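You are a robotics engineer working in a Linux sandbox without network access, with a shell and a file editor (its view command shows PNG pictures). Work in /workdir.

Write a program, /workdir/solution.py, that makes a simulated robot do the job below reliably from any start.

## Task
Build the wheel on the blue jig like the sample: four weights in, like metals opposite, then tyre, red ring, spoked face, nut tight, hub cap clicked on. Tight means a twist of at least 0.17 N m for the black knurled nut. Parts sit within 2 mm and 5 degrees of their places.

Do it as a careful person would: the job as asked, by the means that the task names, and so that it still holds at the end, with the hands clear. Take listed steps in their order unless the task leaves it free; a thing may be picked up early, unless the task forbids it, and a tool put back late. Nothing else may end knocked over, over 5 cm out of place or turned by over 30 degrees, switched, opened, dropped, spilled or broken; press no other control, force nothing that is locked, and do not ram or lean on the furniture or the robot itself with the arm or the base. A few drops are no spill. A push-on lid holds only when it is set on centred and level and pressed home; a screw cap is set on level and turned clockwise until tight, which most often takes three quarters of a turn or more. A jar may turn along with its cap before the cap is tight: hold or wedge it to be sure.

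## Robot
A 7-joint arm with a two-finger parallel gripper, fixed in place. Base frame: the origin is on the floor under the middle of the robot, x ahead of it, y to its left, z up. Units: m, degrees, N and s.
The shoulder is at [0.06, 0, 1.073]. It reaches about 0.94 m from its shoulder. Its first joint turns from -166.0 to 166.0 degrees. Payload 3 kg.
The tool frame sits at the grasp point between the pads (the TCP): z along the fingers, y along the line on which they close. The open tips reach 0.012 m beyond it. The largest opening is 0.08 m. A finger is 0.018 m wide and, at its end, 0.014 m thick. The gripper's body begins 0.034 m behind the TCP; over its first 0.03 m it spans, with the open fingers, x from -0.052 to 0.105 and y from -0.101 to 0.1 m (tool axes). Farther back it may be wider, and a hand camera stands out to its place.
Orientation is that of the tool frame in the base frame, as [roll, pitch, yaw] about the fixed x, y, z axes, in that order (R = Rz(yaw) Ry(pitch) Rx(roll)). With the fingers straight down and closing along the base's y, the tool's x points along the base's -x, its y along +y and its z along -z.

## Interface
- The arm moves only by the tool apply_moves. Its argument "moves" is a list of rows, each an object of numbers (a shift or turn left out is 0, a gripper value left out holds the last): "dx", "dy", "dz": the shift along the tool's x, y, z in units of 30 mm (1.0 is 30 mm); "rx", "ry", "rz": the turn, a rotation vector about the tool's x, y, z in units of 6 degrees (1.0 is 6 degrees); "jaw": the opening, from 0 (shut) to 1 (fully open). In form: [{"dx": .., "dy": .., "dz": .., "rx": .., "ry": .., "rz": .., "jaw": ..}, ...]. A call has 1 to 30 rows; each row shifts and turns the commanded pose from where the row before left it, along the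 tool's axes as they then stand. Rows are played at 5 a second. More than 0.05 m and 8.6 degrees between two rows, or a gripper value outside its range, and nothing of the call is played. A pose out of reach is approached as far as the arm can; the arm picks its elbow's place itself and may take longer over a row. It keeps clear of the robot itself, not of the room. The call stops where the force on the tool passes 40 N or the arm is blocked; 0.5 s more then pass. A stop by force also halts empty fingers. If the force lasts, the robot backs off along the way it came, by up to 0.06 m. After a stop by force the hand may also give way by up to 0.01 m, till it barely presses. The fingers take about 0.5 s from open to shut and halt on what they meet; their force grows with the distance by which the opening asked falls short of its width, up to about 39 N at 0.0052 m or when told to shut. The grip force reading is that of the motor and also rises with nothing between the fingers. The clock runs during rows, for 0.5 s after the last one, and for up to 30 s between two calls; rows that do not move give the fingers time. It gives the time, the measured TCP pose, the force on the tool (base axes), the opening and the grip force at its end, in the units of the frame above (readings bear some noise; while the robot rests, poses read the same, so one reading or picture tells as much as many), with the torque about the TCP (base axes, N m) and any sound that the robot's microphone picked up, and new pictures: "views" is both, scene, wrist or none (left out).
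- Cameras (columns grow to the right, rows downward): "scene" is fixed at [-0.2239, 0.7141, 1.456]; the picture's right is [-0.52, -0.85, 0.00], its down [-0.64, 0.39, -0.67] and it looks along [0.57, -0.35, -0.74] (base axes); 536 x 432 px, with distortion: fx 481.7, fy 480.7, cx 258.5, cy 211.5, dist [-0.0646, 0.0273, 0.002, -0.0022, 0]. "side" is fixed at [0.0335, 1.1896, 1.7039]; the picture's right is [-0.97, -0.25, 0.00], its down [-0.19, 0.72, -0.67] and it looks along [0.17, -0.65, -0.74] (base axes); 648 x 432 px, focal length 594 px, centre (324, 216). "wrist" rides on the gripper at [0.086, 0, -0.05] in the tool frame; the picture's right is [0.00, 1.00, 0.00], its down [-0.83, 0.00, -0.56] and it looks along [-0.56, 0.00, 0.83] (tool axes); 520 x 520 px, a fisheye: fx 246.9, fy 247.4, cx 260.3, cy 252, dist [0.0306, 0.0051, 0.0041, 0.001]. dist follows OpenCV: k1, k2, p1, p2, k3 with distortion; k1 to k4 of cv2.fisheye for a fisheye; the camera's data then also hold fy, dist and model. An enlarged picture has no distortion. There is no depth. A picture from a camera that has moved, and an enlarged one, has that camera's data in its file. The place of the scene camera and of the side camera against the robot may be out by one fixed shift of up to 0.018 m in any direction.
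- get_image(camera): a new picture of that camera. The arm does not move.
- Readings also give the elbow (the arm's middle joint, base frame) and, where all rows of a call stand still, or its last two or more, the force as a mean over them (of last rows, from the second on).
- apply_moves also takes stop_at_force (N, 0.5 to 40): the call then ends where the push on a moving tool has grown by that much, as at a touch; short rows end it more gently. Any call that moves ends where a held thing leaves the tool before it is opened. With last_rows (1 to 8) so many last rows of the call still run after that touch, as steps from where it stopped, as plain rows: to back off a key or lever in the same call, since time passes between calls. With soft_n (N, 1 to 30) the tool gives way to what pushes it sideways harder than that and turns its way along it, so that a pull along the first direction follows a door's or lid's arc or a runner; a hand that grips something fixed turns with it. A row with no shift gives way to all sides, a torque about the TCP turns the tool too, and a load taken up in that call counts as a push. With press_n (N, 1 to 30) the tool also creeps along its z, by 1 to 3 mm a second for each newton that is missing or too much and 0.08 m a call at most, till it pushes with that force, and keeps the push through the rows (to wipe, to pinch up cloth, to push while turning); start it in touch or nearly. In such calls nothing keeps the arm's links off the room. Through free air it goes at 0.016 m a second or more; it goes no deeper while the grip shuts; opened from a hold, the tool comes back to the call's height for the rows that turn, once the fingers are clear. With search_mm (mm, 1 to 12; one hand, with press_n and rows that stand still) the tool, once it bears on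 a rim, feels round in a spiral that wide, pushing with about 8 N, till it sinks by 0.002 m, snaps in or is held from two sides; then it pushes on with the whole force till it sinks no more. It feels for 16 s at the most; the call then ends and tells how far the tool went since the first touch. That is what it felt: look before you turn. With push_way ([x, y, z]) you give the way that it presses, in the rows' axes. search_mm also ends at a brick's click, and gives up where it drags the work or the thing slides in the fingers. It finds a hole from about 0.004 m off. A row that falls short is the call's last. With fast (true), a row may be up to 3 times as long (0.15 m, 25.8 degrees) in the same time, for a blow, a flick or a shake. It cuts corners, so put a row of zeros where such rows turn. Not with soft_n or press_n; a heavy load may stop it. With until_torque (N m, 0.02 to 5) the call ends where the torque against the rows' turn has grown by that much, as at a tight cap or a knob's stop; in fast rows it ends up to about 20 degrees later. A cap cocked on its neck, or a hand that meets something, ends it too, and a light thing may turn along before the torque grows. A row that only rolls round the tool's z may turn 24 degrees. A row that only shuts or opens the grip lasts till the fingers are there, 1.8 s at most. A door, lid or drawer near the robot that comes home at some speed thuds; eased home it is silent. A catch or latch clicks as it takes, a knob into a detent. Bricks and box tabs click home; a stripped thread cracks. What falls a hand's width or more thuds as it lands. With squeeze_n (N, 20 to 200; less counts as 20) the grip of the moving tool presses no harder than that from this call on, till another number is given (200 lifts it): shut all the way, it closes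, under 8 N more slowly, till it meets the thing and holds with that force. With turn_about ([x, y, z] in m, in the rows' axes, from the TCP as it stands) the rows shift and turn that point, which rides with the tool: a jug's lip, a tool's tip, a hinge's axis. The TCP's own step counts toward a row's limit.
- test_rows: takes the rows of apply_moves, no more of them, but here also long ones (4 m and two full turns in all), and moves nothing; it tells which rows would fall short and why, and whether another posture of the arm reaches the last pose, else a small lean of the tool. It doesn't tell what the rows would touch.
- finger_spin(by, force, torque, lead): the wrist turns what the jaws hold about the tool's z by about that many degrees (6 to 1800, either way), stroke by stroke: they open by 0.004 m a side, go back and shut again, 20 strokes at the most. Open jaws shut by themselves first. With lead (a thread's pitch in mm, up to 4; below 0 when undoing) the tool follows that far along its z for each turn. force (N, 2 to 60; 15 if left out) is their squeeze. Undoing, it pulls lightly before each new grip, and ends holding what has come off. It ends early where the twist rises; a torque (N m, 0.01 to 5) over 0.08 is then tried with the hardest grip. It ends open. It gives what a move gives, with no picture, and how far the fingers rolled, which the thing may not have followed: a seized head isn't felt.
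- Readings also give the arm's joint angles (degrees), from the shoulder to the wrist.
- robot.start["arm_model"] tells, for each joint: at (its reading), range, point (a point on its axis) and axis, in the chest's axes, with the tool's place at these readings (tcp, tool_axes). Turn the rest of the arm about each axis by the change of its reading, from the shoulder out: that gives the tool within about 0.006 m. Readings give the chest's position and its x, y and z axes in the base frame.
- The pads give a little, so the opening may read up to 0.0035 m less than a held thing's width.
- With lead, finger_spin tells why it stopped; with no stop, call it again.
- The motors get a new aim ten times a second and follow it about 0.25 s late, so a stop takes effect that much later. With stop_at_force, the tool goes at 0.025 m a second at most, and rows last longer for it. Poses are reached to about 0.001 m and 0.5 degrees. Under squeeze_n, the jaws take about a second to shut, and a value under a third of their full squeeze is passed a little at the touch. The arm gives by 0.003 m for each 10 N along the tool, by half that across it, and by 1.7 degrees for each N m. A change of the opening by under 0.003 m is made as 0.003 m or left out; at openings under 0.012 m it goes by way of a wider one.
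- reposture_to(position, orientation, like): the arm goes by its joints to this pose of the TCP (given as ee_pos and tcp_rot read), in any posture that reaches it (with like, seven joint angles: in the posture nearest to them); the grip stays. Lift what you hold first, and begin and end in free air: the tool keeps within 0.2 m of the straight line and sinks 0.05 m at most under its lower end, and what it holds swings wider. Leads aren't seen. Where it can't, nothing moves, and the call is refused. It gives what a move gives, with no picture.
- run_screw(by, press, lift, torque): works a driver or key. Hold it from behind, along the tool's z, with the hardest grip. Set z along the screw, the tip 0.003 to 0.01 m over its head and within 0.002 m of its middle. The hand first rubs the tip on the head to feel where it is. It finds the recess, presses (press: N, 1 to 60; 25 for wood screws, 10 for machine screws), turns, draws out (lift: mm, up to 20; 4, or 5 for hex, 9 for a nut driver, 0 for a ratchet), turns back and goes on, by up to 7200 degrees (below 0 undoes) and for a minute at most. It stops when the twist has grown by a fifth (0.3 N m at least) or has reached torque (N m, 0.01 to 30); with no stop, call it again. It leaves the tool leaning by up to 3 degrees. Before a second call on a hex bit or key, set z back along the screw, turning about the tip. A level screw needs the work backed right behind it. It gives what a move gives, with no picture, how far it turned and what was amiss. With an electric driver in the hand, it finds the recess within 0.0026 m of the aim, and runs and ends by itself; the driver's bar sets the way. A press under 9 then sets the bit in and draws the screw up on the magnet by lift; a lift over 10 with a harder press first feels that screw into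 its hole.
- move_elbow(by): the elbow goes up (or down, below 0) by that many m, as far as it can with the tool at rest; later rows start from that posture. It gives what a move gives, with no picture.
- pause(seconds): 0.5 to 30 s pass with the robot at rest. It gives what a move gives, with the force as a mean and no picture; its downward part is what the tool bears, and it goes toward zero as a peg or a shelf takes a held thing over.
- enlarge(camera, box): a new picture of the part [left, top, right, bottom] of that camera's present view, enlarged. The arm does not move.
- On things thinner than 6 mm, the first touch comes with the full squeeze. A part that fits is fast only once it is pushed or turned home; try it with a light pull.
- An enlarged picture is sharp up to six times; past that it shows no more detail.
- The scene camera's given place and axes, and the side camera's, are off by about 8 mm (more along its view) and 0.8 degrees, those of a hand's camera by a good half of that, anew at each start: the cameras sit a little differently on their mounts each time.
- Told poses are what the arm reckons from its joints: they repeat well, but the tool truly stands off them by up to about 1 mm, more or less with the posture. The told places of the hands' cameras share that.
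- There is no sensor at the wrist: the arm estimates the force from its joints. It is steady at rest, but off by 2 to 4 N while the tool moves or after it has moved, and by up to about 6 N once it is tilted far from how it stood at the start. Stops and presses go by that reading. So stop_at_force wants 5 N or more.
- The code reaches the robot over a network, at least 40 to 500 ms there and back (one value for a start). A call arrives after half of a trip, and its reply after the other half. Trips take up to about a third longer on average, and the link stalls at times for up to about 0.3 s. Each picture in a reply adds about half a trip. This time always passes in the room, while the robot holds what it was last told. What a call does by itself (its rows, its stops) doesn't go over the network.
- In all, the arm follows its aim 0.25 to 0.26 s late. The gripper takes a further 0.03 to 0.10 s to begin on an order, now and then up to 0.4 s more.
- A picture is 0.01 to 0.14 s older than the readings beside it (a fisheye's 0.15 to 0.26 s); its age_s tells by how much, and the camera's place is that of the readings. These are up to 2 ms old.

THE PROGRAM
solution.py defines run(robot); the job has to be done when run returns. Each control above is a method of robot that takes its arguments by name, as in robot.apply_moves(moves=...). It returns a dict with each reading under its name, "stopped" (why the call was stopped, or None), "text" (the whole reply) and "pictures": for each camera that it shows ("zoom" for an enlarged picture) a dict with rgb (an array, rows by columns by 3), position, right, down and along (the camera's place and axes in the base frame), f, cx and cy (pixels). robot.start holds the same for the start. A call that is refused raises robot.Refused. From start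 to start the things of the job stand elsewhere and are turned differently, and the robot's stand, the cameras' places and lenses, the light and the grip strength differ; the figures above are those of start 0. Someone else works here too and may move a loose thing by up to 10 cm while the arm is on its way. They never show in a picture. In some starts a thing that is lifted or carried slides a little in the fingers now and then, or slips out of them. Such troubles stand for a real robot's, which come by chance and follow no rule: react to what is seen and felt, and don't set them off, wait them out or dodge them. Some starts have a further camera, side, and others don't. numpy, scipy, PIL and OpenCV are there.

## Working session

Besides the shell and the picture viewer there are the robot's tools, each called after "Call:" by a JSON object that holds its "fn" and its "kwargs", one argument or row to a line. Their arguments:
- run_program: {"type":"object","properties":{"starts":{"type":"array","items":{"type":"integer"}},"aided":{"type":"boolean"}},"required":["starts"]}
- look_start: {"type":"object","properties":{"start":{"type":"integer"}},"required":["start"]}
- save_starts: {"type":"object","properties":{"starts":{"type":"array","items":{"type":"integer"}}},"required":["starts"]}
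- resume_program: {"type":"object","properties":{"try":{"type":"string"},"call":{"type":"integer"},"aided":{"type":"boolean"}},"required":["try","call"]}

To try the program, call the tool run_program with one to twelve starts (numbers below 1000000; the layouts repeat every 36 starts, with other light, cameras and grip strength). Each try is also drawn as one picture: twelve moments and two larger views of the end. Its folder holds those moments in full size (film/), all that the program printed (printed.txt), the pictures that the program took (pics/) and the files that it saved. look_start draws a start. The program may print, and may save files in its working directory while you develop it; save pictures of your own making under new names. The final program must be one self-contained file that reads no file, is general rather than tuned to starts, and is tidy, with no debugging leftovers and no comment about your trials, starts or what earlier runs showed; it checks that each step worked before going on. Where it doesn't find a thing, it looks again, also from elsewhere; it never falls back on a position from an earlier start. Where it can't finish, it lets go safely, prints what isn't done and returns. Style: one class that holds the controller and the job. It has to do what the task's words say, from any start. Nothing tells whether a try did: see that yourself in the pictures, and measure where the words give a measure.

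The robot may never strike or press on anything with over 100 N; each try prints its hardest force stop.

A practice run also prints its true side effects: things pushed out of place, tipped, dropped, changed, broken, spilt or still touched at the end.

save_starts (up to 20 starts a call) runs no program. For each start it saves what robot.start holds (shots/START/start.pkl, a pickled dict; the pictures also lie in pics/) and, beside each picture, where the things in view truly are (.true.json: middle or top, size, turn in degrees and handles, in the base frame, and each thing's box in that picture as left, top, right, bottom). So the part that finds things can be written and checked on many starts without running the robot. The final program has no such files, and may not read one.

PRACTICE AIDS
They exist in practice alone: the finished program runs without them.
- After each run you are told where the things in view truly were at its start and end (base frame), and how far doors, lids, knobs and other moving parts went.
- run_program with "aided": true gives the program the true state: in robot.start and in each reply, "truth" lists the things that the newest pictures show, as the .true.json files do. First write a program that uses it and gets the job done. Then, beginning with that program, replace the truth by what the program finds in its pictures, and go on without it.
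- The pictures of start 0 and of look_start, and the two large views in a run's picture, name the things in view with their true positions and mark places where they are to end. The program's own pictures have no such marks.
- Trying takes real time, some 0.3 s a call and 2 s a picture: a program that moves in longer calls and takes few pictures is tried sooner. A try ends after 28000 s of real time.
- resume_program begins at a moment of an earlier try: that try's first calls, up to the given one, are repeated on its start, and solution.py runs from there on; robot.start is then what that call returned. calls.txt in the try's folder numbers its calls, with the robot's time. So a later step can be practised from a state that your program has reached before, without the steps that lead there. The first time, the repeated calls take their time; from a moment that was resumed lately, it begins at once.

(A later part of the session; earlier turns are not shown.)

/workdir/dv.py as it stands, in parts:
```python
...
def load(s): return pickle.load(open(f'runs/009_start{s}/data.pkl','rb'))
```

```bash
cd /workdir && cat src/c_map.py; cat src/z_dev.py; cat src/z_run.py; cat t21.py; ls runs shots
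```

```text
# ---------------------------------------------------------------- the bench from above

WOOD, DARK, GREY, RED, GOLD, DULL, SEEN = range(7)
LEVELS = np.array([9, 16, 24, 34, 46, 60, 80, 110, 160]) * MM
MAP_CELL = 3 * MM

# How each part looks from above: heights to look at, and bands (inner and outer radius, colour).
LOOKS = {
    "tyre": ((36,), [(28, 41, DARK), (0, 22, DULL), (54, 62, WOOD)]),
    "ring": ((8,), [(22.5, 27.5, RED), (0, 16, DULL), (33, 38, WOOD)]),
    "face": ((9,), [(20, 24, GREY), (6, 9, GREY), (30, 35, WOOD)]),
    "nut": ((10,), [(5, 11, DARK), (17, 21, WOOD)]),
    "cap": ((11,), [(0, 8.5, GOLD), (16, 20, WOOD)]),
    "brass": ((27, 9), [(0, 4, GOLD), (15, 19, WOOD)]),
    "steel": ((27, 9), [(0, 4, GREY), (15, 19, WOOD)]),
}


def ramp(x, zero, one):
    return np.clip((x - zero) / (one - zero), 0.0, 1.0)


def tints(rgb, blur, usable=True):
    """How red, blue and light each pixel is, on a log scale that is balanced on the bench's wood."""
    logs = np.log(cv2.GaussianBlur(np.float32(rgb), (0, 0), blur) + 4)
    red, blue, light = logs[..., 0] - logs[..., 1], logs[..., 2] - logs[..., 1], logs[..., 1]
    brown = usable & (red > 0.15) & (blue < -0.15)
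    if brown.sum() < 2000:
        return red, blue, light - 4.5
    return red - np.median(red[brown]) + 0.28, blue - np.median(blue[brown]) - 0.33, light - np.median(light[brown])


def shine_of(view, metal):
    """For each pixel: how far it looks like an upward face of that metal. Upright faces mirror the bench."""
    red, blue, light = tints(view.picture["rgb"], 1.5)
    if metal == "brass":
        return np.float32(ramp(blue, -0.45, -0.65) * ramp(red, 0.55, 0.45))
    return np.float32(ramp(blue, -0.24, -0.12) * ramp(blue, 0.4, 0.25) * ramp(red, 0.22, 0.14) * ramp(light, -1.2, -0.8))


def lying_blob(view, shine, place, reach):
    """The pose of a lying weight within `reach` mm whose upper side best fills a shining patch, and how well."""
    centre, shine = place + 9 * MM * UP, shine[::4, ::4]
    pixel, scale = project(view, centre) / 4, view.picture["f"] * MM / 4 / np.linalg.norm(centre - view.at)
    rows, columns = np.indices(shine.shape)
    half, fits = int(19 * scale), []
    for spin in range(0, 180, 5):
        normals = np.array([turn(angle * heading(spin)) @ UP for angle in range(-90, 91, 6)])
        sight = unit(view.at - centre)
        bright = normals[(normals @ sight > 0) & (2 * normals @ sight * normals[:, 2] > sight[2] - 0.2)]
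        corners = np.concatenate([place + 6 * MM * (UP + bright) + end * MM * heading(spin) for end in (-12.5, 12.5)])
        outline = cv2.convexHull(np.float32(project(view, corners) / 4 - pixel + half))
        inside = cv2.fillConvexPoly(np.zeros((2 * half + 1,) * 2, np.float32), np.int32(outline * 16), 1, shift=4)
        band = cv2.dilate(inside, np.ones((int(3 * scale) * 2 + 1,) * 2)) - inside
        scores = cv2.filter2D(shine, -1, inside / inside.sum() - 1.5 * band / band.sum())
        scores[np.hypot(columns - pixel[0], rows - pixel[1]) > reach * scale] = -1
        fits.append((float(scores.max()), spin, *np.unravel_index(scores.argmax(), scores.shape)))
    fill, spin, row, column = max(fits)
    ray = view.axes @ np.array([4 * column - view.picture["cx"], 4 * row - view.picture["cy"], view.picture["f"]])
    return compose(upright(view.at + ray / ray[2] * (centre - view.at)[2] - 9 * MM * UP, spin), LYING), fill


def fit_loose(view, key, place, reach, is_screen):
    """The pose of a loose part within `reach` mm of a place, and how well it fits the picture."""
    group = [(KINDS[key].shape, HERE)]
    guesses = [upright(place), upright(place + 4 * MM * UP)]
    pose, quality = fit_pose(view, group, guesses, (10, 10, 3, 1, 1, 0), reach, is_screen)
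    if KINDS[key].shape is not WEIGHT:
        return pose, quality
    shine = shine_of(view, key)
    top = pose.at + WEIGHT.height * UP + 3 * MM * heading(np.arange(0, 360, 15))
    quality *= ramp(sample(shine, project(view, top)[None]).mean(), 0.2, 0.6)
    if quality > 0.6:
        return pose, quality
    guess, fill = lying_blob(view, shine, place, reach + 8)
    lying, edges = fit_pose(view, group, [guess], (0.3, 1, 2, 3, 0.3, 0), 1, is_screen)
    return max((pose, quality), (lying, ramp(fill, 0.3, 0.6) * (0.3 + 0.6 * edges)), key=lambda fit: fit[1])


def colour_classes(view):
    """For each pixel of a wrist picture: how far it is wood, dark, grey, red, gold, dull and usable."""
    rows, columns = np.indices(view.picture["rgb"].shape[:2])
    usable = (rows < 322) & (np.hypot(rows - view.picture["cy"], columns - view.picture["cx"]) < 250)
    red, blue, light = tints(view.picture["rgb"], 0.6, usable)
    neutral = ramp(blue, -0.17, -0.08) * ramp(red, 0.2, 0.1) * ramp(blue, 0.35, 0.2)
    wood = ramp(np.abs(red - 0.27), 0.22, 0.15) * ramp(np.abs(blue + 0.33), 0.28, 0.2)
    dark = ramp(light, -0.3, -0.55) * ramp(blue, -0.26, -0.14)
    gold = ramp(blue - 0.25 * light, -0.55, -0.7) * ramp(red, 0.45, 0.35)
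    hole = ramp(cv2.morphologyEx(light, cv2.MORPH_BLACKHAT, np.ones((19, 19))), 0.5, 0.7)
    classes = wood * (1 - hole), dark, neutral * ramp(light, -0.45, -0.2), ramp(red, 0.6, 0.85), gold
    dull = np.maximum(wood, ramp(light, -0.3, -0.55))
    return np.float32(np.stack([*classes, dull, np.ones_like(dull)], -1) * usable[..., None])


def grid_under(views, cell, margin):
    places = np.array([view.at[:2] for view in views])
    xs, ys = (np.arange(low - margin, high + margin, cell) for low, high in zip(places.min(0), places.max(0)))
    return np.stack(np.meshgrid(xs, ys, [BENCH]), -1)[:, :, 0]


def mosaic(views, colours, grid, height, sharpness):
    """The colour classes on a level plane, steep and near views counting the most."""
    total = np.zeros(grid.shape[:2] + (SEEN + 1,), np.float32)
    for view, classes in zip(views, colours):
        near = np.ix_(np.abs(grid[:, 0, 1] - view.at[1]) < 0.3, np.abs(grid[0, :, 0] - view.at[0]) < 0.3)
        points = grid[near] + height * UP
        steep = unit(view.at - points)[..., 2:]
        total[near] += sample(classes, project(view, points)) * steep ** sharpness
    return total / (total[..., SEEN:] + 0.01 * 0.7 ** sharpness)


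def candidates(views, kinds):
    """For each kind of part: (score, place) of the spots that look like it, the best first."""
    colours, cell, found = [colour_classes(view) for view in views], 1.25, {}
    grid = grid_under(views, cell * MM, 0.2)
    for kind in kinds:
        heights, bands = LOOKS[kind]
        best = 0.0
        for height in heights:
            plane, score = mosaic(views, colours, grid, height * MM, 10), 1.0 if height == heights[0] else 0.85
            for inner, outer, colour in bands:
                radii = np.hypot(*np.indices((2 * int(outer / cell) + 1,) * 2) - int(outer / cell)) * cell
                band = np.float32((radii >= inner) & (radii <= outer))
                share = cv2.filter2D(plane[..., colour], -1, band / band.sum())
                score = score * (ramp(share, 0.15, 0.75) if colour == WOOD else share)
            best = np.maximum(best, cv2.GaussianBlur(np.float32(score), (0, 0), 1.0))
        peaks = (best > 0.12) & (best == cv2.dilate(best, np.ones((29, 29)))) & (apart(grid, SHOULDER) < 0.93)
        found[kind] = sorted(zip(best[peaks], grid[peaks]), key=lambda entry: -entry[0])
    return found


def bench_map(views, known):
    """Where the bench is, and how high things on it may stand: what no view sees wood through.

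    The (place, radius) discs of known things are left out.
    """
    colours = [colour_classes(view) for view in views]
    grid = grid_under(views, MAP_CELL, 0.25)
    ground = mosaic(views, colours, grid, 0.0, 6)
    wood = cv2.morphologyEx(np.uint8(ground[..., WOOD] > 0.6), cv2.MORPH_OPEN, np.ones((5, 5)))
    labels = cv2.connectedComponents(wood)[1]
    largest = np.uint8(labels == 1 + np.bincount(labels.ravel(), minlength=2)[1:].argmax())
    bench = np.zeros_like(wood)
    if largest.any():
        cv2.fillConvexPoly(bench, cv2.convexHull(cv2.findNonZero(largest)), 1)
    bench = cv2.erode(bench & (ground[..., SEEN] > 0.9), np.ones((5, 5))) > 0
    standing = bench & (mosaic(views, colours, grid, LEVELS[0], 10)[..., WOOD] < 0.45)
    for place, radius in known:
        standing &= apart(grid, place) > radius
    heights = np.float32(standing * LEVELS[1])
    for level, above in zip(LEVELS[1:], LEVELS[2:]):
        standing &= mosaic(views, colours, grid, level, 2)[..., WOOD] < 0.15
        heights[standing] = above
    return SimpleNamespace(grid=grid, heights=heights, room=room_round(heights > 0),
                           elbow_room=room_round((heights > 0) | ~bench),
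                           skyline=cv2.dilate(np.minimum(heights, 0.08), np.ones((9, 9))))


import functools, pickle, traceback, time
np.set_printoptions(precision=1, suppress=True, linewidth=200)
LOG = open('log.txt', 'w'); FITS = []; CUR = []
def log(*a):
    print(*a, file=LOG, flush=True)
_fit = fit_pose
def fit_pose(view, group, guesses, spread, reach, is_screen):
    pose, q = _fit(view, group, guesses, spread, reach, is_screen)
    b = CUR[0]; n = len(FITS); FITS.append(0)
    p, w = visible_edges(view, group, pose, is_screen)
    im = view.picture['rgb'][..., ::-1].copy()
    if len(p):
        px, nn = edge_pixels(view, pose, p, w); o, s = snap(slopes(view.picture['rgb'], 1.0), px, nn, 1.5)
        for u, oo, ss in zip(px, o, s):
            cv2.circle(im, tuple(np.int32(u * 16)), 16, (0, 255, 0) if ss > 0.4 and abs(oo) < 1.2 else (255, 0, 255), -1, cv2.LINE_AA, 4)
    cv2.imwrite(f'f{n:03d}.jpg', im, [cv2.IMWRITE_JPEG_QUALITY, 85])
    d = compose(inverse(guesses[0]), pose)
    log(f'      fit {n} q={q:.2f} n={len(p)} d', d.at / MM, turn_between(np.eye(3), d.axes))
    pic = dict(view.picture, rgb=cv2.imencode('.png', view.picture['rgb'])[1])
    pickle.dump(dict(pic=pic, cam=tuple(view[1:]), group=[(s.height, tuple(p)) for s, p in group], guesses=[tuple(g) for g in guesses], spread=spread, reach=reach,
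                     tool=tuple(b.tool), opening=b.reading['grip_width'], pose=tuple(pose), q=q), open(f'f{n:03d}.pkl', 'wb'))
    return pose, q
def brief(x):
    if isinstance(x, SimpleNamespace) and hasattr(x, 'key'): return x.key
    if isinstance(x, SimpleNamespace) and hasattr(x, 'grip'):
        t = compose(x.start, x.grip); g = compose(x.goal, x.grip)
        return f'cost {x.cost:.1f} lean {yaw_and_lean(t.axes)[1]:.0f} grip {x.grip.at / MM} swings {swing(t.at, yaw_and_lean(t.axes)[0]):.0f} {swing(g.at, yaw_and_lean(g.axes)[0]):.0f}'
    if isinstance(x, Pose): return str(x.at / MM)
    if isinstance(x, tuple): return ' '.join(brief(v) for v in x)
    if isinstance(x, (float, np.floating)): return f'{x:.4g}'
    if isinstance(x, (list, np.ndarray)): return ''
    return str(x)[:40]
def wrap(name, pre):
    f = getattr(WheelBuilder, name)
    @functools.wraps(f)
    def g(self, *a, **k):
        if pre: log(f"{self.reading['clock']:.0f}s c{self.robot.n} > {name}", brief(a))
        r = f(self, *a, **k)
        if not pre or r is not None: log(f'   {name}', '' if pre else brief(a), '->', brief(r))
        return r
    setattr(WheelBuilder, name, g)
for n in 'fit_part take set_aside put_down insert screw_down search press let_go'.split():
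    if hasattr(WheelBuilder, n): wrap(n, True)
for n in 'plan sight'.split(): wrap(n, False)
class Spy:
    def __init__(s, r): s.r = r; s.n = 0; s.start = r.start; s.Refused = r.Refused
    def __getattr__(s, name):
        def call(**k):
            s.n += 1; r = getattr(s.r, name)(**k)
            if name != 'enlarge':
                heard = [l for l in r['text'].split('\n') if l.startswith(('heard', 'search', 'felt'))]
                opts = {a: b for a, b in k.items() if a in ('press_n', 'until_torque') or a == 'stop_at_force' and b > 7}
                if r['stopped'] or heard or opts or VERBOSE:
                    log(f"      c{s.n} {opts} at", np.array(r['ee_pos']) / MM, 'F', r['ft_force'], 'T', r['torque'], 'w', r['grip_width'], (r['stopped'] or '')[:110], heard or '', r['tcp_rot'] if VERBOSE or 'until_torque' in opts else '', r.get('heard', ''))
            return r
        return call
VERBOSE = False
def run(robot):
    b = WheelBuilder(Spy(robot)); CUR.append(b)
    try: b.build()
    except Exception: traceback.print_exc(file=LOG); print(traceback.format_exc()[-400:])
    log('mount', b.mount, 'wheel', b.wheel and b.wheel.at / MM, 'cpu', time.process_time()); LOG.flush()


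def run(robot):
    WheelBuilder(robot).build()
import pickle,json,sys,time
def log(*a): pass
exec(''.join(open(f'src/{n}.py').read() for n in 'a_geo b_vis c_map d_plan e_job'.split()))
def things(s):
    out={}
    import glob
    for f in glob.glob(f'shots/{s}/**/*.true.json',recursive=True):
        for t in json.load(open(f))['things']: out[(t['name'],tuple(t['centre']))]=t
    return list(out.values())
def mock(s):
    b=WheelBuilder(SimpleNamespace(start=pickle.load(open(f'shots/{s}/start.pkl','rb'))))
    T=things(s); bar=[t for t in T if t['name']=='grey rim barrel'][0]
    b.wheel=upright([*bar['centre'][:2],FOOT],(bar['yaw']+60)%90-60)
    xs=np.arange(-1,1,MAP_CELL); grid=np.stack(np.meshgrid(xs,xs,[BENCH]),-1)[:,:,0]; z=np.zeros(grid.shape[:2],np.float32)
    b.bench=SimpleNamespace(grid=grid,heights=z,room=z+1,elbow_room=z+1,skyline=z)
    return b,T
if __name__=='__main__':
  for s in (27,26,5,14,30,35,13):
    b,T=mock(s); print(s,'r',round(apart(b.wheel.at,SHOULDER),3),'bearing',round(bearing(b.wheel.at)),'spin',azimuth(b.wheel.axes[:,0]).round())
    if apart(b.wheel.at,SHOULDER)<0.8: continue
    for tip,rel in ((16,16),(16,21),(19,16),(19,21),(20,23)):
        b.stack=b.stack[:1]; out=[]
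        for part in b.parts[:4]:
            part.kind=part.kind._replace(tip=tip,release=rel); part.pose=upright(polar(60,0.62,BENCH)); p=b.plan(part,b.wheel_goals(part)); part.pose=None
            if p: g=compose(p.goal,p.grip); out.append(f'{p.cost:.0f} lean {yaw_and_lean(g.axes)[1]:.0f} x {p.grip.at[0]/MM:.1f} sw {swing(g.at,yaw_and_lean(g.axes)[0]):.0f}')
            else: out.append('NONE')
            b.stack.append((WEIGHT,part.seat))
        print('  ',tip,rel,out)
runs:
003_start0
004_start2
005_start4
006_start4
007_start4
008_start4
009_start26
009_start27
009_start29
009_start33
009_start6
009_start8
010_start6
011_start27
012_start4
012_start8
013_start4
013_start8
014_start27
014_start4
014_start6
014_start8
015_start4
016_start4
017_start6
017_start8
018_start6
018_start8
019_start6
020_start6

shots:
0
1
10
11
12
13
14
15
16
17
18
19
2
20
21
22
23
24
25
26
27
28
29
3
30
31
32
33
34
35
4
5
6
7
8
9
```

```bash
cd /workdir && ls runs/014_start27 | head -20; grep -v '      fit' runs/014_start27/log.txt | head -70; cat runs/014_start27/printed.txt; python3 - <<'E'
import json,glob
for s in (27,26,5,14):
    for f in glob.glob(f'shots/{s}/**/*.true.json',recursive=True):
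        print(s,f,[t['name'] for t in json.load(open(f))['things']])
E
```

```text
calls.txt
f000.jpg
f000.pkl
f001.jpg
f001.pkl
f002.jpg
f002.pkl
f003.jpg
f003.pkl
f004.jpg
f004.pkl
f005.jpg
f005.pkl
f006.jpg
f006.pkl
f007.jpg
f007.pkl
f008.jpg
f008.pkl
f009.jpg
   sight tyre  14 -> [420.2 628.5 750. ]
   sight ring  14 -> [272.5 574.1 750. ]
   sight face  14 -> [287.9 749.3 750. ]
   sight nut  14 -> [233.9 680.  750. ]
   sight cap  14 -> [373.2 542.4 750. ]
   sight brass  14 -> [311.3 683.7 750. ]
   sight brass  14 -> [345.3 622.1 750. ]
   sight steel  14 -> [457.6 758.4 753.8]
   sight steel  14 -> [380.3 708.8 750. ]
   plan tyre   -> cost 9.3 lean 17 grip [  0.  -35.   39.1] swings 301 327
132s c69 > fit_part brass
132s c69 > take brass 
   plan brass  -> None
   take  -> False
132s c69 > set_aside brass
132s c69 > take brass 
   plan brass  -> cost 0.0 lean 0 grip [ 0.  0. 28.] swings 302 303
   sight brass  8 -> [311.3 683.9 750. ]
   take  -> True
138s c74 > put_down 
      c83 {} at [ 95.2 760.1 777.7] F [-0.4, 0.1, 1.6] T [0.11, -0.08, 0.02] w 0.011 stopped in row 1: the force on the tool changed by as much as was asked; the commanded pose now lies on the ro   
147s c83 > let_go 8
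149s c85 > take brass 
   plan brass  -> None
   take  -> False
149s c85 > set_aside brass
149s c85 > take brass 
   plan brass  -> cost 0.0 lean 0 grip [ 0.  0. 28.] swings 303 301
   sight brass  8 -> [ 94.7 760.1 750. ]
   take  -> True
155s c90 > put_down 
      c99 {} at [ 70.3 664.2 777.4] F [-0.2, -0.8, 0.5] T [0.05, 0.04, 0.02] w 0.0108 stopped in row 1: the force on the tool changed by as much as was asked; the commanded pose now lies on the ro   
164s c99 > let_go 8
166s c101 > take brass 
   plan brass  -> None
   take  -> False
166s c101 > set_aside brass
166s c101 > take brass 
   plan brass  -> cost 0.0 lean 0 grip [ 0.  0. 28.] swings 301 298
   sight brass  8 -> [ 69.6 664.2 750. ]
   take  -> True
172s c106 > put_down 
180s c115 > let_go 8
182s c117 > take brass 
   plan brass  -> None
   take  -> False
182s c117 > set_aside brass
182s c117 > take brass 
   plan brass  -> cost 0.0 lean 0 grip [ 0.  0. 28.] swings 298 301
   sight brass  8 -> [ 35.1 760.3 750. ]
   take  -> True
188s c122 > put_down 
      c131 {} at [ 70.6 663.7 778.1] F [0.7, -0.5, 2.0] T [0.01, -0.09, 0.16] w 0.0108 stopped in row 1: the force on the tool changed by as much as was asked; the commanded pose now lies on the ro   
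196s c131 > let_go 8
199s c134 > fit_part brass
199s c134 > take brass 
   plan brass  -> None
   take  -> False
199s c134 > set_aside brass
199s c134 > take brass 
   plan brass  -> cost 0.0 lean 0 grip [ 0.  0. 28.] swings 301 298
   sight brass  8 -> [ 70.6 663.8 750. ]
   take  -> True
205s c139 > put_down 
      c148 {} at [ 34.9 759.9 777.8] F [0.8, 0.5, 2.2] T [-0.06, -0.08, 0.08] w 0.0108 stopped in row 1: the force on the tool changed by as much as was asked; the commanded pose now lies on the ro   
214s c148 > let_go 8
216s c150 > take brass 
   plan brass  -> None
   take  -> False
216s c150 > set_aside brass
Trying again: no grip takes the brass weight to the wheel
Trying again: no grip takes the brass weight to the wheel
Trying again: no grip takes the brass weight to the wheel
Trying again: no grip takes the brass weight to the wheel
Trying again: no grip takes the brass weight to the wheel
Giving up: no grip takes the brass weight to the wheel
Not done: brass weight, brass weight, steel weight, steel weight, tyre, red ring, spoked face, nut, hub cap
27 shots/27/pics/000_wrist.true.json ['brass wheel weight', 'brass wheel weight', 'steel wheel weight', 'steel wheel weight', 'knobbly crawler tyre', 'red bead ring', 'spoked wheel face', 'black knurled nut', 'yellow hub cap']
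27 shots/27/pics/000_side.true.json ['brass wheel weight', 'brass wheel weight', 'steel wheel weight', 'steel wheel weight', 'knobbly crawler tyre', 'red bead ring', 'spoked wheel face', 'black knurled nut', 'yellow hub cap']
27 shots/27/pics/000_scene.true.json ['brass wheel weight', 'brass wheel weight', 'steel wheel weight', 'steel wheel weight', 'knobbly crawler tyre', 'red bead ring', 'spoked wheel face', 'black knurled nut', 'yellow hub cap']
26 shots/26/pics/000_wrist.true.json ['brass wheel weight', 'brass wheel weight', 'steel wheel weight', 'steel wheel weight', 'knobbly crawler tyre', 'red bead ring', 'spoked wheel face', 'black knurled nut', 'yellow hub cap']
26 shots/26/pics/000_side.true.json ['brass wheel weight', 'brass wheel weight', 'steel wheel weight', 'steel wheel weight', 'knobbly crawler tyre', 'red bead ring', 'spoked wheel face', 'black knurled nut', 'yellow hub cap']
26 shots/26/pics/000_scene.true.json ['brass wheel weight', 'brass wheel weight', 'steel wheel weight', 'steel wheel weight', 'knobbly crawler tyre', 'red bead ring', 'spoked wheel face', 'black knurled nut', 'yellow hub cap']
5 shots/5/pics/000_wrist.true.json ['brass wheel weight', 'brass wheel weight', 'steel wheel weight', 'steel wheel weight', 'knobbly crawler tyre', 'red bead ring', 'spoked wheel face', 'black knurled nut', 'yellow hub cap']
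5 shots/5/pics/000_side.true.json ['brass wheel weight', 'brass wheel weight', 'steel wheel weight', 'steel wheel weight', 'knobbly crawler tyre', 'red bead ring', 'spoked wheel face', 'black knurled nut', 'yellow hub cap']
5 shots/5/pics/000_scene.true.json ['brass wheel weight', 'brass wheel weight', 'steel wheel weight', 'steel wheel weight', 'knobbly crawler tyre', 'red bead ring', 'spoked wheel face', 'black knurled nut', 'yellow hub cap']
14 shots/14/pics/000_wrist.true.json ['brass wheel weight', 'brass wheel weight', 'steel wheel weight', 'steel wheel weight', 'knobbly crawler tyre', 'red bead ring', 'spoked wheel face', 'black knurled nut', 'yellow hub cap']
14 shots/14/pics/000_side.true.json ['brass wheel weight', 'brass wheel weight', 'steel wheel weight', 'steel wheel weight', 'knobbly crawler tyre', 'red bead ring', 'spoked wheel face', 'black knurled nut', 'yellow hub cap']
14 shots/14/pics/000_scene.true.json ['brass wheel weight', 'brass wheel weight', 'steel wheel weight', 'steel wheel weight', 'knobbly crawler tyre', 'red bead ring', 'spoked wheel face', 'black knurled nut', 'yellow hub cap']
```

```bash
cd /workdir && grep -v '      fit' runs/014_start4/log.txt | cut -c1-200 | head -120
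```

```text
   sight tyre  14 -> [281.7 552.7 750. ]
   sight ring  14 -> [110.2 495.7 750. ]
   sight face  14 -> [162.7 608.8 750. ]
   sight nut  14 -> [391.9 464.1 750. ]
   sight cap  14 -> [392.5 724.5 750. ]
   sight brass  14 -> [ 74.9 556.7 750. ]
   sight brass  14 -> [ 74.2 677.1 750. ]
   sight steel  14 -> [161.2 665.2 750. ]
   sight steel  14 -> [ 90.  636.1 750. ]
   plan tyre   -> cost 6.7 lean 10 grip [  0.  -35.   38.4] swings 300 300
   plan nut   -> cost 1.0 lean 0 grip [ 0.   0.  14.5] swings 300 301
   plan cap   -> cost 6.9 lean 0 grip [ 0.  0. 15.] swings 241 301
80s c50 > fit_part brass
80s c50 > take brass 
   plan brass  -> cost 2.0 lean 0 grip [ 0.  0. 28.] swings 302 299
   sight brass  8 -> [ 75.4 557.2 750. ]
   take  -> True
87s c55 > insert brass
96s c63 > let_go 
MISS brass [-0.  -0.6  0.5] 0.3
105s c71 > fit_part brass
105s c71 > take brass 
   plan brass  -> cost 2.0 lean 0 grip [ 0.  0. 28.] swings 313 297
   sight brass  8 -> [ 74.5 677.1 750. ]
   take  -> True
115s c77 > insert brass
123s c85 > let_go 
MISS brass [-0.6 -0.4 -0.2] 0.1
132s c93 > fit_part steel
132s c93 > take steel 
   plan steel  -> cost 2.5 lean 0 grip [-2.5  0.  28. ] swings 302 208
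   sight steel  8 -> [161.9 665.2 750. ]
   take  -> True
139s c98 > insert steel
149s c106 > let_go 
MISS steel [-0.5 -0.2  0.1] 0.4
160s c114 > fit_part steel
160s c114 > take steel 
   plan steel  -> cost 2.5 lean 0 grip [ 2.5  0.  28. ] swings 309 209
   sight steel  8 -> [ 90.6 636.  750. ]
   take  -> True
166s c119 > insert steel
176s c127 > let_go 
MISS steel [-0.2  0.2 -0.9] 0.2
186s c135 > fit_part tyre
186s c135 > take tyre 
   plan tyre  -> cost 6.7 lean 10 grip [  0.  -35.   38.4] swings 300 300
   sight tyre  8 -> [281.8 552.8 750. ]
   take  -> True
193s c140 > insert tyre
200s c147 > let_go 
MISS tyre [-1.4  0.4 -1. ] 0.2
208s c154 > fit_part ring
208s c154 > take ring 
   plan ring  -> cost 7.7 lean 0 grip [ 0.   0.  14.5] swings 300 301
   sight ring  8 -> [110.9 496.2 750. ]
   take  -> True
215s c159 > insert ring
224s c167 > let_go 
MISS ring [-0.2  0.2  0. ] 1.3
233s c174 > fit_part face
233s c174 > take face 
   plan face  -> cost 5.6 lean 0 grip [ 0.  0. 15.] swings 298 301
   sight face  8 -> [163.5 608.7 750. ]
   take  -> True
240s c179 > insert face
248s c186 > let_go 
MISS face [-0.7 -0.2 -0.6] 0.1
256s c193 > fit_part nut
256s c193 > take nut 
   plan nut  -> cost 1.0 lean 0 grip [ 0.   0.  14.5] swings 300 301
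   sight nut  8 -> [392.4 464.1 750. ]
   take  -> True
264s c199 > insert nut
      c206 {} at [394.4 620.4 842.4] F [0.6, -2.5, 1.7] T [0.14, 0.07, 0.02] w 0.0237 stopped in row 1: the force on the tool changed by as much as was asked; the commanded pose now lies on the ro   
272s c206 > let_go 
274s c208 > screw_down nut 6.3
      c212 {'until_torque': 0.3} at [394.1 620.5 841.8] F [2.6, -1.0, 1.4] T [-0.01, 0.27, 0.03] w 0.0237   [-179.8, 0.2, -103.9] 
stroke True 22 23 5.688888888888886
      c216 {'until_torque': 0.3} at [394.3 620.5 841.8] F [-1.6, -5.7, 3.0] T [0.36, 0.01, 0.02] w 0.0237   [-179.9, -0.4, -104.2] 
stroke True 22 23 5.077777777777776
      c220 {'until_torque': 0.3} at [394.  620.2 841.3] F [0.2, -6.0, 4.5] T [0.2, 0.07, -0.09] w 0.0237   [-179.8, -0.2, -104.1] 
stroke True 22 23 4.466666666666665
      c224 {'until_torque': 0.3} at [393.8 620.4 839.8] F [0.6, -5.3, -0.1] T [0.04, 0.13, 0.05] w 0.0237   [-179.7, -0.2, -103.8] 
stroke True 22 23 3.855555555555554
      c228 {'until_torque': 0.3} at [393.9 619.9 840.3] F [1.1, -4.0, 3.1] T [0.25, 0.27, 0.12] w 0.0239   [179.9, -0.4, -104.2] 
stroke True 22 23 3.2444444444444427
      c232 {'until_torque': 0.3} at [393.9 620.8 838.5] F [2.7, -5.4, -0.8] T [0.26, 0.05, -0.02] w 0.0241   [-179.9, -0.3, -104.4] 
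stroke True 22 23 2.6333333333333315
      c236 {'until_torque': 0.3} at [394.  620.1 838.7] F [0.8, -1.6, -1.3] T [0.0, 0.06, 0.09] w 0.0239   [179.8, 0.0, -104.3] 
stroke True 22 23 2.0222222222222204
      c240 {'until_torque': 0.3} at [394.3 620.1 837.2] F [1.9, -3.1, -1.2] T [0.21, 0.28, 0.06] w 0.0238   [179.8, -0.1, -104.3] 
stroke True 22 23 1.4111111111111092
      c244 {'until_torque': 0.3} at [393.5 620.1 837.6] F [1.7, -4.6, 3.0] T [0.09, 0.36, -0.06] w 0.0237   [-179.7, -0.1, -104.2] 
stroke True 22 23 0.7999999999999982
      c248 {'until_torque': 0.3} at [394.3 620.3 836.1] F [1.4, -1.4, 1.7] T [0.05, 0.24, 0.0] w 0.0237   [179.9, -0.3, -104.1] 
stroke True 22 23 0.1888888888888871
      c252 {'until_torque': 0.3} at [394.1 620.5 836.4] F [1.4, -1.8, 2.2] T [-0.02, 0.11, 0.02] w 0.0237   [-179.8, 0.0, -104.4] 
stroke True 22 23 -0.42222222222222394
      c256 {'until_torque': 0.3} at [394.3 620.5 835.5] F [0.5, -5.5, -1.0] T [0.2, 0.39, -0.06] w 0.0239   [-180.0, -0.3, -104.1] 
stroke True 22 23 -1.033333333333335
      c260 {'until_torque': 0.3} at [394.1 620.4 835.7] F [1.1, -1.4, -0.3] T [0.13, 0.19, 0.03] w 0.0237 stopped in row 13: the torque grew by the amount asked; the commanded pose is now the measured
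stroke False 12 23 -1.3666666666666683
      c264 {'until_torque': 0.3} at [394.4 620.5 836.4] F [4.2, 0.0, 0.8] T [0.17, 0.38, 0.07] w 0.0232 stopped in row 3: the torque grew by the amount asked; the commanded pose is now the measured on
stroke False 1 23 -1.394444444444446
      c266 {} at [394.3 621.2 835. ] F [0.8, -0.6, 1.5] T [0.16, 0.11, -0.07] w 0.0314   [-179.9, 0.2, 71.9] 
      c267 {} at [394.4 621.2 835.1] F [1.2, -1.3, 0.4] T [0.12, 0.2, -0.08] w 0.0238   [-179.9, 0.2, 71.9] 
      c268 {} at [394.8 621.2 835.1] F [2.4, -1.8, 0.0] T [0.11, 0.19, 0.04] w 0.0238   [180.0, 0.1, 68.1] 
      c269 {} at [394.7 621.2 835.5] F [2.1, -0.7, 0.2] T [0.15, 0.25, 0.09] w 0.0237   [-180.0, 0.1, 64.0] 
      c270 {} at [394.8 621.2 835.5] F [2.0, -2.2, 1.2] T [0.21, 0.32, 0.26] w 0.0237   [-180.0, 0.1, 60.3] 
      c271 {} at [394.9 621.2 835.6] F [2.6, 1.2, 0.3] T [-0.21, 0.25, 0.28] w 0.0237   [180.0, 0.1, 56.2] 
      c272 {} at [394.9 621.2 835.5] F [1.7, -0.4, 0.3] T [-0.03, 0.21, 0.31] w 0.0237   [180.0, 0.1, 52.3] 
      c273 {} at [395.1 621.2 835.5] F [3.2, -2.3, -1.7] T [0.07, 0.41, 0.24] w 0.0237   [-180.0, 0.1, 48.4] 
      c274 {} at [395.  621.1 835.6] F [4.3, -2.4, 2.1] T [-0.11, 0.24, 0.27] w 0.0237   [179.8, 0.0, 44.2] 
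      c275 {} at [395.1 621.2 835.6] F [3.1, -2.7, -0.4] T [0.15, 0.15, 0.15] w 0.0237   [179.7, 0.0, 40.4] 
      c276 {} at [395.  621.1 835.6] F [4.9, -2.3, 1.3] T [0.03, 0.38, 0.32] w 0.0237   [179.9, 0.1, 36.2] 
      c277 {} at [395.  621.1 835.7] F [2.0, -3.2, 0.4] T [0.08, 0.03, 0.24] w 0.0237   [179.8, 0.1, 32.3] 
      c278 {} at [394.4 621.3 835.7] F [1.7, -0.7, 0.8] T [0.12, 0.34, 0.05] w 0.0316   [179.8, 0.1, 31.8] 
MISS nut [ 0.1 -0.4 -0.8] 0.7
439s c284 > fit_part cap
```

```bash
cd /workdir && grep -l finger_spin runs/*/calls.txt; grep -n finger_spin runs/*/calls.txt | cut -c1-200 | head -20; grep -n -i 'spin' runs/00[5-8]*/printed.txt runs/00[5-8]*/log.txt runs/01[2-3]*/log.txt runs/01[2-3]*/printed.txt 2>/dev/null | cut -c1-400 | head -20; cat src/z_exp.py | head -90
```

```text
runs/008_start4/calls.txt
runs/016_start4/calls.txt
runs/008_start4/calls.txt:158:158 263.3 s finger_spin
runs/008_start4/calls.txt:160:160 291.7 s finger_spin
runs/008_start4/calls.txt:162:162 319.8 s finger_spin
runs/008_start4/calls.txt:164:164 353.1 s finger_spin
runs/008_start4/calls.txt:166:166 388.6 s finger_spin
runs/016_start4/calls.txt:283:283 446.6 s finger_spin
runs/016_start4/calls.txt:286:286 463.3 s finger_spin
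runs/016_start4/calls.txt:289:289 473.3 s finger_spin
runs/008_start4/printed.txt:1:spin 263.3 [0.3943, 0.6206, 0.8401] [-179.5, 0.1, -110.5] F [0.8, -0.5, -1.1] T [0.19, 0.1, 0.08] w 0.0382 0.2  
runs/008_start4/printed.txt:7:spin 291.7 [0.3942, 0.6202, 0.8396] [-179.7, 0.5, -110.8] F [0.7, -0.1, 0.8] T [0.0, 0.12, 0.05] w 0.0381 0.1  
runs/008_start4/printed.txt:13:spin 319.8 [0.3944, 0.6206, 0.8391] [-179.2, 0.4, -110.4] F [0.2, -1.8, 1.4] T [0.14, 0.05, -0.04] w 0.0378 0.1  
runs/008_start4/printed.txt:19:spin 353.1 [0.3942, 0.6202, 0.8389] [-179.2, 0.6, -110.3] F [1.6, 0.4, 0.7] T [0.01, 0.23, 0.05] w 0.0372 0.1  
runs/008_start4/printed.txt:25:spin 388.6 [0.3944, 0.6203, 0.838] [-178.9, 0.3, -86.5] F [1.0, -0.6, -0.9] T [0.01, 0.13, 0.03] w 0.0386 0.1 the twist at the wrist rose to the torque asked for 


import functools, pickle, traceback, time
np.set_printoptions(precision=1, suppress=True, linewidth=200)
LOG = open('log.txt', 'w'); FITS = []; CUR = []
def log(*a):
    print(*a, file=LOG, flush=True)
_fit = fit_pose
def fit_pose(view, group, guesses, spread, reach, is_screen):
    pose, q = _fit(view, group, guesses, spread, reach, is_screen)
    b = CUR[0]; n = len(FITS); FITS.append(0)
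    p, w = visible_edges(view, group, pose, is_screen)
    im = view.picture['rgb'][..., ::-1].copy()
    if len(p):
        px, nn = edge_pixels(view, pose, p, w); o, s = snap(slopes(view.picture['rgb'], 1.0), px, nn, 1.5)
        for u, oo, ss in zip(px, o, s):
            cv2.circle(im, tuple(np.int32(u * 16)), 16, (0, 255, 0) if ss > 0.4 and abs(oo) < 1.2 else (255, 0, 255), -1, cv2.LINE_AA, 4)
    cv2.imwrite(f'f{n:03d}.jpg', im, [cv2.IMWRITE_JPEG_QUALITY, 85])
    d = compose(inverse(guesses[0]), pose)
    log(f'      fit {n} q={q:.2f} n={len(p)} d', d.at / MM, turn_between(np.eye(3), d.axes))
    pic = dict(view.picture, rgb=cv2.imencode('.png', view.picture['rgb'])[1])
    pickle.dump(dict(pic=pic, cam=tuple(view[1:]), group=[(s.height, tuple(p)) for s, p in group], guesses=[tuple(g) for g in guesses], spread=spread, reach=reach,
                     tool=tuple(b.tool), opening=b.reading['grip_width'], pose=tuple(pose), q=q), open(f'f{n:03d}.pkl', 'wb'))
    return pose, q
def brief(x):
    if isinstance(x, SimpleNamespace) and hasattr(x, 'key'): return x.key
    if isinstance(x, SimpleNamespace) and hasattr(x, 'grip'):
        t = compose(x.start, x.grip); g = compose(x.goal, x.grip)
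        return f'cost {x.cost:.1f} lean {yaw_and_lean(t.axes)[1]:.0f} grip {x.grip.at / MM} swings {swing(t.at, yaw_and_lean(t.axes)[0]):.0f} {swing(g.at, yaw_and_lean(g.axes)[0]):.0f}'
    if isinstance(x, Pose): return str(x.at / MM)
    if isinstance(x, tuple): return ' '.join(brief(v) for v in x)
    if isinstance(x, (float, np.floating)): return f'{x:.4g}'
    if isinstance(x, (list, np.ndarray)): return ''
    return str(x)[:40]
def wrap(name, pre):
    f = getattr(WheelBuilder, name)
    @functools.wraps(f)
    def g(self, *a, **k):
        if pre: log(f"{self.reading['clock']:.0f}s c{self.robot.n} > {name}", brief(a))
        r = f(self, *a, **k)
        if not pre or r is not None: log(f'   {name}', '' if pre else brief(a), '->', brief(r))
        return r
    setattr(WheelBuilder, name, g)
for n in 'fit_part take set_aside put_down insert screw_down search press let_go'.split():
    if hasattr(WheelBuilder, n): wrap(n, True)
for n in 'plan sight'.split(): wrap(n, False)
class Spy:
    def __init__(s, r): s.r = r; s.n = 0; s.start = r.start; s.Refused = r.Refused
    def __getattr__(s, name):
        def call(**k):
            s.n += 1; r = getattr(s.r, name)(**k)
            if name != 'enlarge':
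                heard = [l for l in r['text'].split('\n') if l.startswith(('heard', 'search', 'felt'))]
                opts = {a: b for a, b in k.items() if a in ('press_n', 'until_torque') or a == 'stop_at_force' and b > 7}
                if r['stopped'] or heard or opts or VERBOSE:
                    log(f"      c{s.n} {opts} at", np.array(r['ee_pos']) / MM, 'F', r['ft_force'], 'T', r['torque'], 'w', r['grip_width'], (r['stopped'] or '')[:110], heard or '', r['tcp_rot'] if VERBOSE or 'until_torque' in opts else '', r.get('heard', ''))
            return r
        return call
VERBOSE = False
def run(robot):
    b = WheelBuilder(Spy(robot)); CUR.append(b)
    try: b.build()
    except Exception: traceback.print_exc(file=LOG); print(traceback.format_exc()[-400:])
    log('mount', b.mount, 'wheel', b.wheel and b.wheel.at / MM, 'cpu', time.process_time()); LOG.flush()

def nut_angle(b):
    b.play([], rest=1, views='wrist')
    t = b.reading['truth']; t = t['things'] if isinstance(t, dict) else t
    g = {x['name'].split()[-1]: x for x in t}
    return (g['nut']['yaw'] - g['barrel']['yaw']) % 360, g['barrel']['yaw'], g['barrel']['centre'][2]
def run(robot):
    robot.start.setdefault('pictures', {})
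    b = WheelBuilder.__new__(WheelBuilder); b.robot = Spy(robot); b.reading = robot.start; b.holding = None; CUR.append(b)
    c = np.array([0.396, 0.6700, 0.7655]); c[:2] = b.tool.at[:2]
    def tool(spin, tip=1.5, lean=0, h=54.4):
        return compose(upright(c + h * MM * UP, bearing(c) + spin), Pose(np.array([0, 0, tip * MM - lowest_edge(lean)[2]]), hand_axes(0, lean)))
    def T(n):
        out = []
        for _ in range(n):
            b.reading = b.robot.pause(seconds=0.5); out.append(b.reading['torque'][2])
        return out
    b.play([tool(370)], jaw=0.0315)
    b.set_jaw(0); b.play([tool(s) for s in range(350, 249, -20)], pace=2.5); b.set_jaw(0.0315); b.play([tool(s) for s in (310, 370)], pace=3)
    log('start', nut_angle(b))
    for s in range(360, 249, -10):
        b.set_jaw(0); b.play([tool(s)]); t = b.reading['torque'][2]; w = b.reading['grip_width']
        b.robot_w = b.set_jaw(0.029); o = b.reading['torque'][2]
        a = nut_angle(b)
        log(s, t, o, b.reading['torque'][2], 'diff', round(t - (o + b.reading['torque'][2]) / 2, 3), a, w)
```

```bash
cd /workdir && cat runs/008_start4/printed.txt | cut -c1-600 | head -40; cat runs/016_start4/printed.txt | cut -c1-700 | head -40; cat runs/016_start4/log.txt | cut -c1-300 | head -60
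```

```text
spin 263.3 [0.3943, 0.6206, 0.8401] [-179.5, 0.1, -110.5] F [0.8, -0.5, -1.1] T [0.19, 0.1, 0.08] w 0.0382 0.2  
     >> ['fingers rolled: 360.0', 'strokes: 4']
     T red bead ring [0.392, 0.616, 0.814] -82.0 7
     T spoked wheel face [0.395, 0.62, 0.821] -6.0 2
     T black knurled nut [0.395, 0.62, 0.834] -75.0 0
     T grey rim barrel [0.395, 0.62, 0.799] -4.0 0
spin 291.7 [0.3942, 0.6202, 0.8396] [-179.7, 0.5, -110.8] F [0.7, -0.1, 0.8] T [0.0, 0.12, 0.05] w 0.0381 0.1  
     >> ['fingers rolled: 360.0', 'strokes: 4']
     T red bead ring [0.392, 0.616, 0.814] -82.0 7
     T spoked wheel face [0.396, 0.62, 0.821] -6.0 2
     T black knurled nut [0.395, 0.62, 0.833] -74.0 0
     T grey rim barrel [0.395, 0.62, 0.799] -4.0 0
spin 319.8 [0.3944, 0.6206, 0.8391] [-179.2, 0.4, -110.4] F [0.2, -1.8, 1.4] T [0.14, 0.05, -0.04] w 0.0378 0.1  
     >> ['fingers rolled: 360.0', 'strokes: 4']
     T red bead ring [0.392, 0.616, 0.814] -83.0 8
     T spoked wheel face [0.395, 0.619, 0.82] -16.0 0
     T black knurled nut [0.395, 0.62, 0.831] -62.0 0
     T grey rim barrel [0.395, 0.62, 0.799] -5.0 0
spin 353.1 [0.3942, 0.6202, 0.8389] [-179.2, 0.6, -110.3] F [1.6, 0.4, 0.7] T [0.01, 0.23, 0.05] w 0.0372 0.1  
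     >> ['fingers rolled: 360.0', 'strokes: 4']
     T red bead ring [0.391, 0.617, 0.814] -97.0 8
     T spoked wheel face [0.395, 0.62, 0.82] -46.0 0
     T black knurled nut [0.395, 0.62, 0.831] 163.0 0
     T grey rim barrel [0.395, 0.62, 0.799] -5.0 0
spin 388.6 [0.3944, 0.6203, 0.838] [-178.9, 0.3, -86.5] F [1.0, -0.6, -0.9] T [0.01, 0.13, 0.03] w 0.0386 0.1 the twist at the wrist rose to the torque asked for 
     >> ['fingers rolled: 211.0', 'strokes: 5', 'stopped: the twist at the wrist rose to the torque asked for']
     T red bead ring [0.391, 0.617, 0.814] -99.0 8
     T spoked wheel face [0.395, 0.619, 0.82] -49.0 0
     T black knurled nut [0.395, 0.62, 0.831] 142.0 0
     T grey rim barrel [0.395, 0.62, 0.799] -2.0 0
cap grip 395.3 [0.3906, 0.7227, 0.7685] [-180.0, -0.8, -109.8] F [1.8, 1.3, 8.0] T [-0.53, 0.46, -0.04] w 0.0186 18.0  
     T yellow hub cap [0.395, 0.726, 0.863] -176.0 1
above 400.6 [0.3943, 0.6208, 0.8576] [179.8, 0.1, -109.9] F [2.3, -1.9, 0.0] T [0.21, 0.27, 0.0] w 0.0186 18.5  
in 402.3 [0.3938, 0.6205, 0.8548] [179.8, 0.1, -109.9] F [1.3, -2.4, 0.5] T [0.09, 0.36, 0.11] w 0.0186 18.3 stopped in row 5: the force on the tool changed by as much a 
     T yellow hub cap [0.395, 0.622, 0.842] -176.0 6
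push 403.8 [0.3939, 0.6203, 0.8546] [179.8, 0.1, -109.9] F [0.6, -2.3, 2.4] T [0.1, 0.27, 0.06] w 0.0186 18.2  
     T yellow hub cap [0.395, 0.622, 0.842] -176.0 6
push 405.4 [0.3943, 0.6205, 0.8547] [179.8, 0.1, -109.9] F [-0.6, -3.9, 3.0] T [0.19, 0.18, 0.07] w 0.0186 18.0  
     T yellow hub cap [0.396, 0.622, 0.842] -176.0 6
push 407.0 [0.3942, 0.6204, 0.8546] [179.8, 0.2, -109.9] F [-0.5, -3.9, 3.7] T [0.19, 0.16, 0.06] w 0.0186 18.3  
shut 72.1 Tz 0.02 w 0.0241 {'face': -20.0, 'nut': -19.0, 'barrel': -4.0} 
 23.6 Tz 0.13 w 0.0241 {'face': -22.0, 'nut': -68.0, 'barrel': -5.0} 
0 17.8 Tz 0.08 w 0.0241 {'face': -22.0, 'nut': -73.0, 'barrel': -5.0} 
1 11.8 Tz 0.15 w 0.0241 {'face': -22.0, 'nut': -79.0, 'barrel': -5.0} 
2 6.1 Tz 0.17 w 0.0241 {'face': -22.0, 'nut': -85.0, 'barrel': -6.0} 
3 0.1 Tz 0.2 w 0.0241 {'face': -23.0, 'nut': -90.0, 'barrel': -6.0} 
4 -5.8 Tz 0.16 w 0.0239 {'face': -23.0, 'nut': -90.0, 'barrel': -6.0} 
5 -12.0 Tz 0.05 w 0.0237 {'face': -23.0, 'nut': -90.0, 'barrel': -5.0} 
6 -17.8 Tz 0.11 w 0.0237 {'face': -23.0, 'nut': -92.0, 'barrel': -6.0} 
7 -23.8 Tz 0.18 w 0.0237 {'face': -24.0, 'nut': -98.0, 'barrel': -6.0} 
8 -30.1 Tz 0.3 w 0.0237 {'face': -24.0, 'nut': -104.0, 'barrel': -6.0} 
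9 -35.8 Tz 0.2 w 0.0237 {'face': -24.0, 'nut': -109.0, 'barrel': -6.0} 
10 -41.8 Tz 0.31 w 0.0237 {'face': -25.0, 'nut': -115.0, 'barrel': -6.0} 
11 -47.7 Tz 0.26 w 0.0237 {'face': -25.0, 'nut': -120.0, 'barrel': -7.0} 
12 -53.6 Tz 0.29 w 0.0237 {'face': -26.0, 'nut': -125.0, 'barrel': -7.0} 
13 -59.7 Tz 0.24 w 0.0237 {'face': -26.0, 'nut': -131.0, 'barrel': -7.0} 
14 -65.7 Tz 0.36 w 0.0237 {'face': -27.0, 'nut': -135.0, 'barrel': -7.0} 
15 -71.6 Tz 0.25 w 0.0239 {'face': -27.0, 'nut': -135.0, 'barrel': -7.0} 
16 -77.9 Tz 0.19 w 0.0239 {'face': -26.0, 'nut': -135.0, 'barrel': -6.0} 
17 -84.0 Tz 0.12 w 0.0237 {'face': -26.0, 'nut': -135.0, 'barrel': -6.0} 
18 -89.9 Tz 0.22 w 0.0237 {'face': -26.0, 'nut': -135.0, 'barrel': -6.0} 
19 -95.6 Tz 0.38 w 0.0237 {'face': -27.0, 'nut': -137.0, 'barrel': -7.0} 
open -96.1 Tz 0.16 w 0.0316 {'face': -25.0, 'nut': -135.0, 'barrel': -5.0} 
back 0.3 Tz 0.04 w 0.0316 {'face': -25.0, 'nut': -135.0, 'barrel': -5.0} 
clock: 446.6
ee_pos: [0.3946, 0.6204, 0.8356]
tcp_rot: [179.9, 0.1, -5.8]
ft_force: [0.2, -1.0, -2.3]
mean force: [0.27, -1.13, -2.23]
torque: [0.14, 0.03, 0.04]
grip_width: 0.0368
grip_force: 0.0
joint angles: [78.0, 46.3, -20.1, 88.1, 19.2, 49.1, -123.2]
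elbow: [0.146, 0.2699, 1.2349]
chest position: [0.0, 0.0001, 1.0731]
chest axes: [[1.0, 0.0, 0.0], [0.0, 1.0, 0.0], [0.0, 0.0, 1.0]]
fingers rolled: 2.0
strokes: 2
stopped: the twist at the wrist rose to the torque asked for
spin 0.2 -5.8 Tz 0.04 w 0.0368 {'face': -23.0, 'nut': -133.0, 'barrel': -3.0} 
clock: 463.3
ee_pos: [0.3943, 0.6202, 0.8359]
tcp_rot: [179.9, 0.1, -34.9]
ft_force: [0.1, -1.8, 1.4]
mean force: [0.06, -1.76, 1.41]
torque: [0.26, 0.14, 0.02]
grip_width: 0.0377
grip_force: 0.1
joint angles: [78.8, 46.4, -21.0, 88.2, 20.2, 49.3, -94.7]
elbow: [0.144, 0.2711, 1.2348]
chest position: [0.0, 0.0001, 1.0731]
chest axes: [[1.0, 0.0, 0.0], [0.0, 1.0, 0.0], [0.0, 0.0, 1.0]]
fingers rolled: 49.0
strokes: 2
stopped: the twist at the wrist rose to the torque asked for
spin 0.3 -34.9 Tz 0.02 w 0.0377 {'face': -26.0, 'nut': -136.0, 'barrel': -5.0} 
clock: 473.3
ee_pos: [0.3945, 0.6199, 0.8356]
tcp_rot: [180.0, -0.2, -124.8]
ft_force: [1.4, -1.9, 0.3]
```

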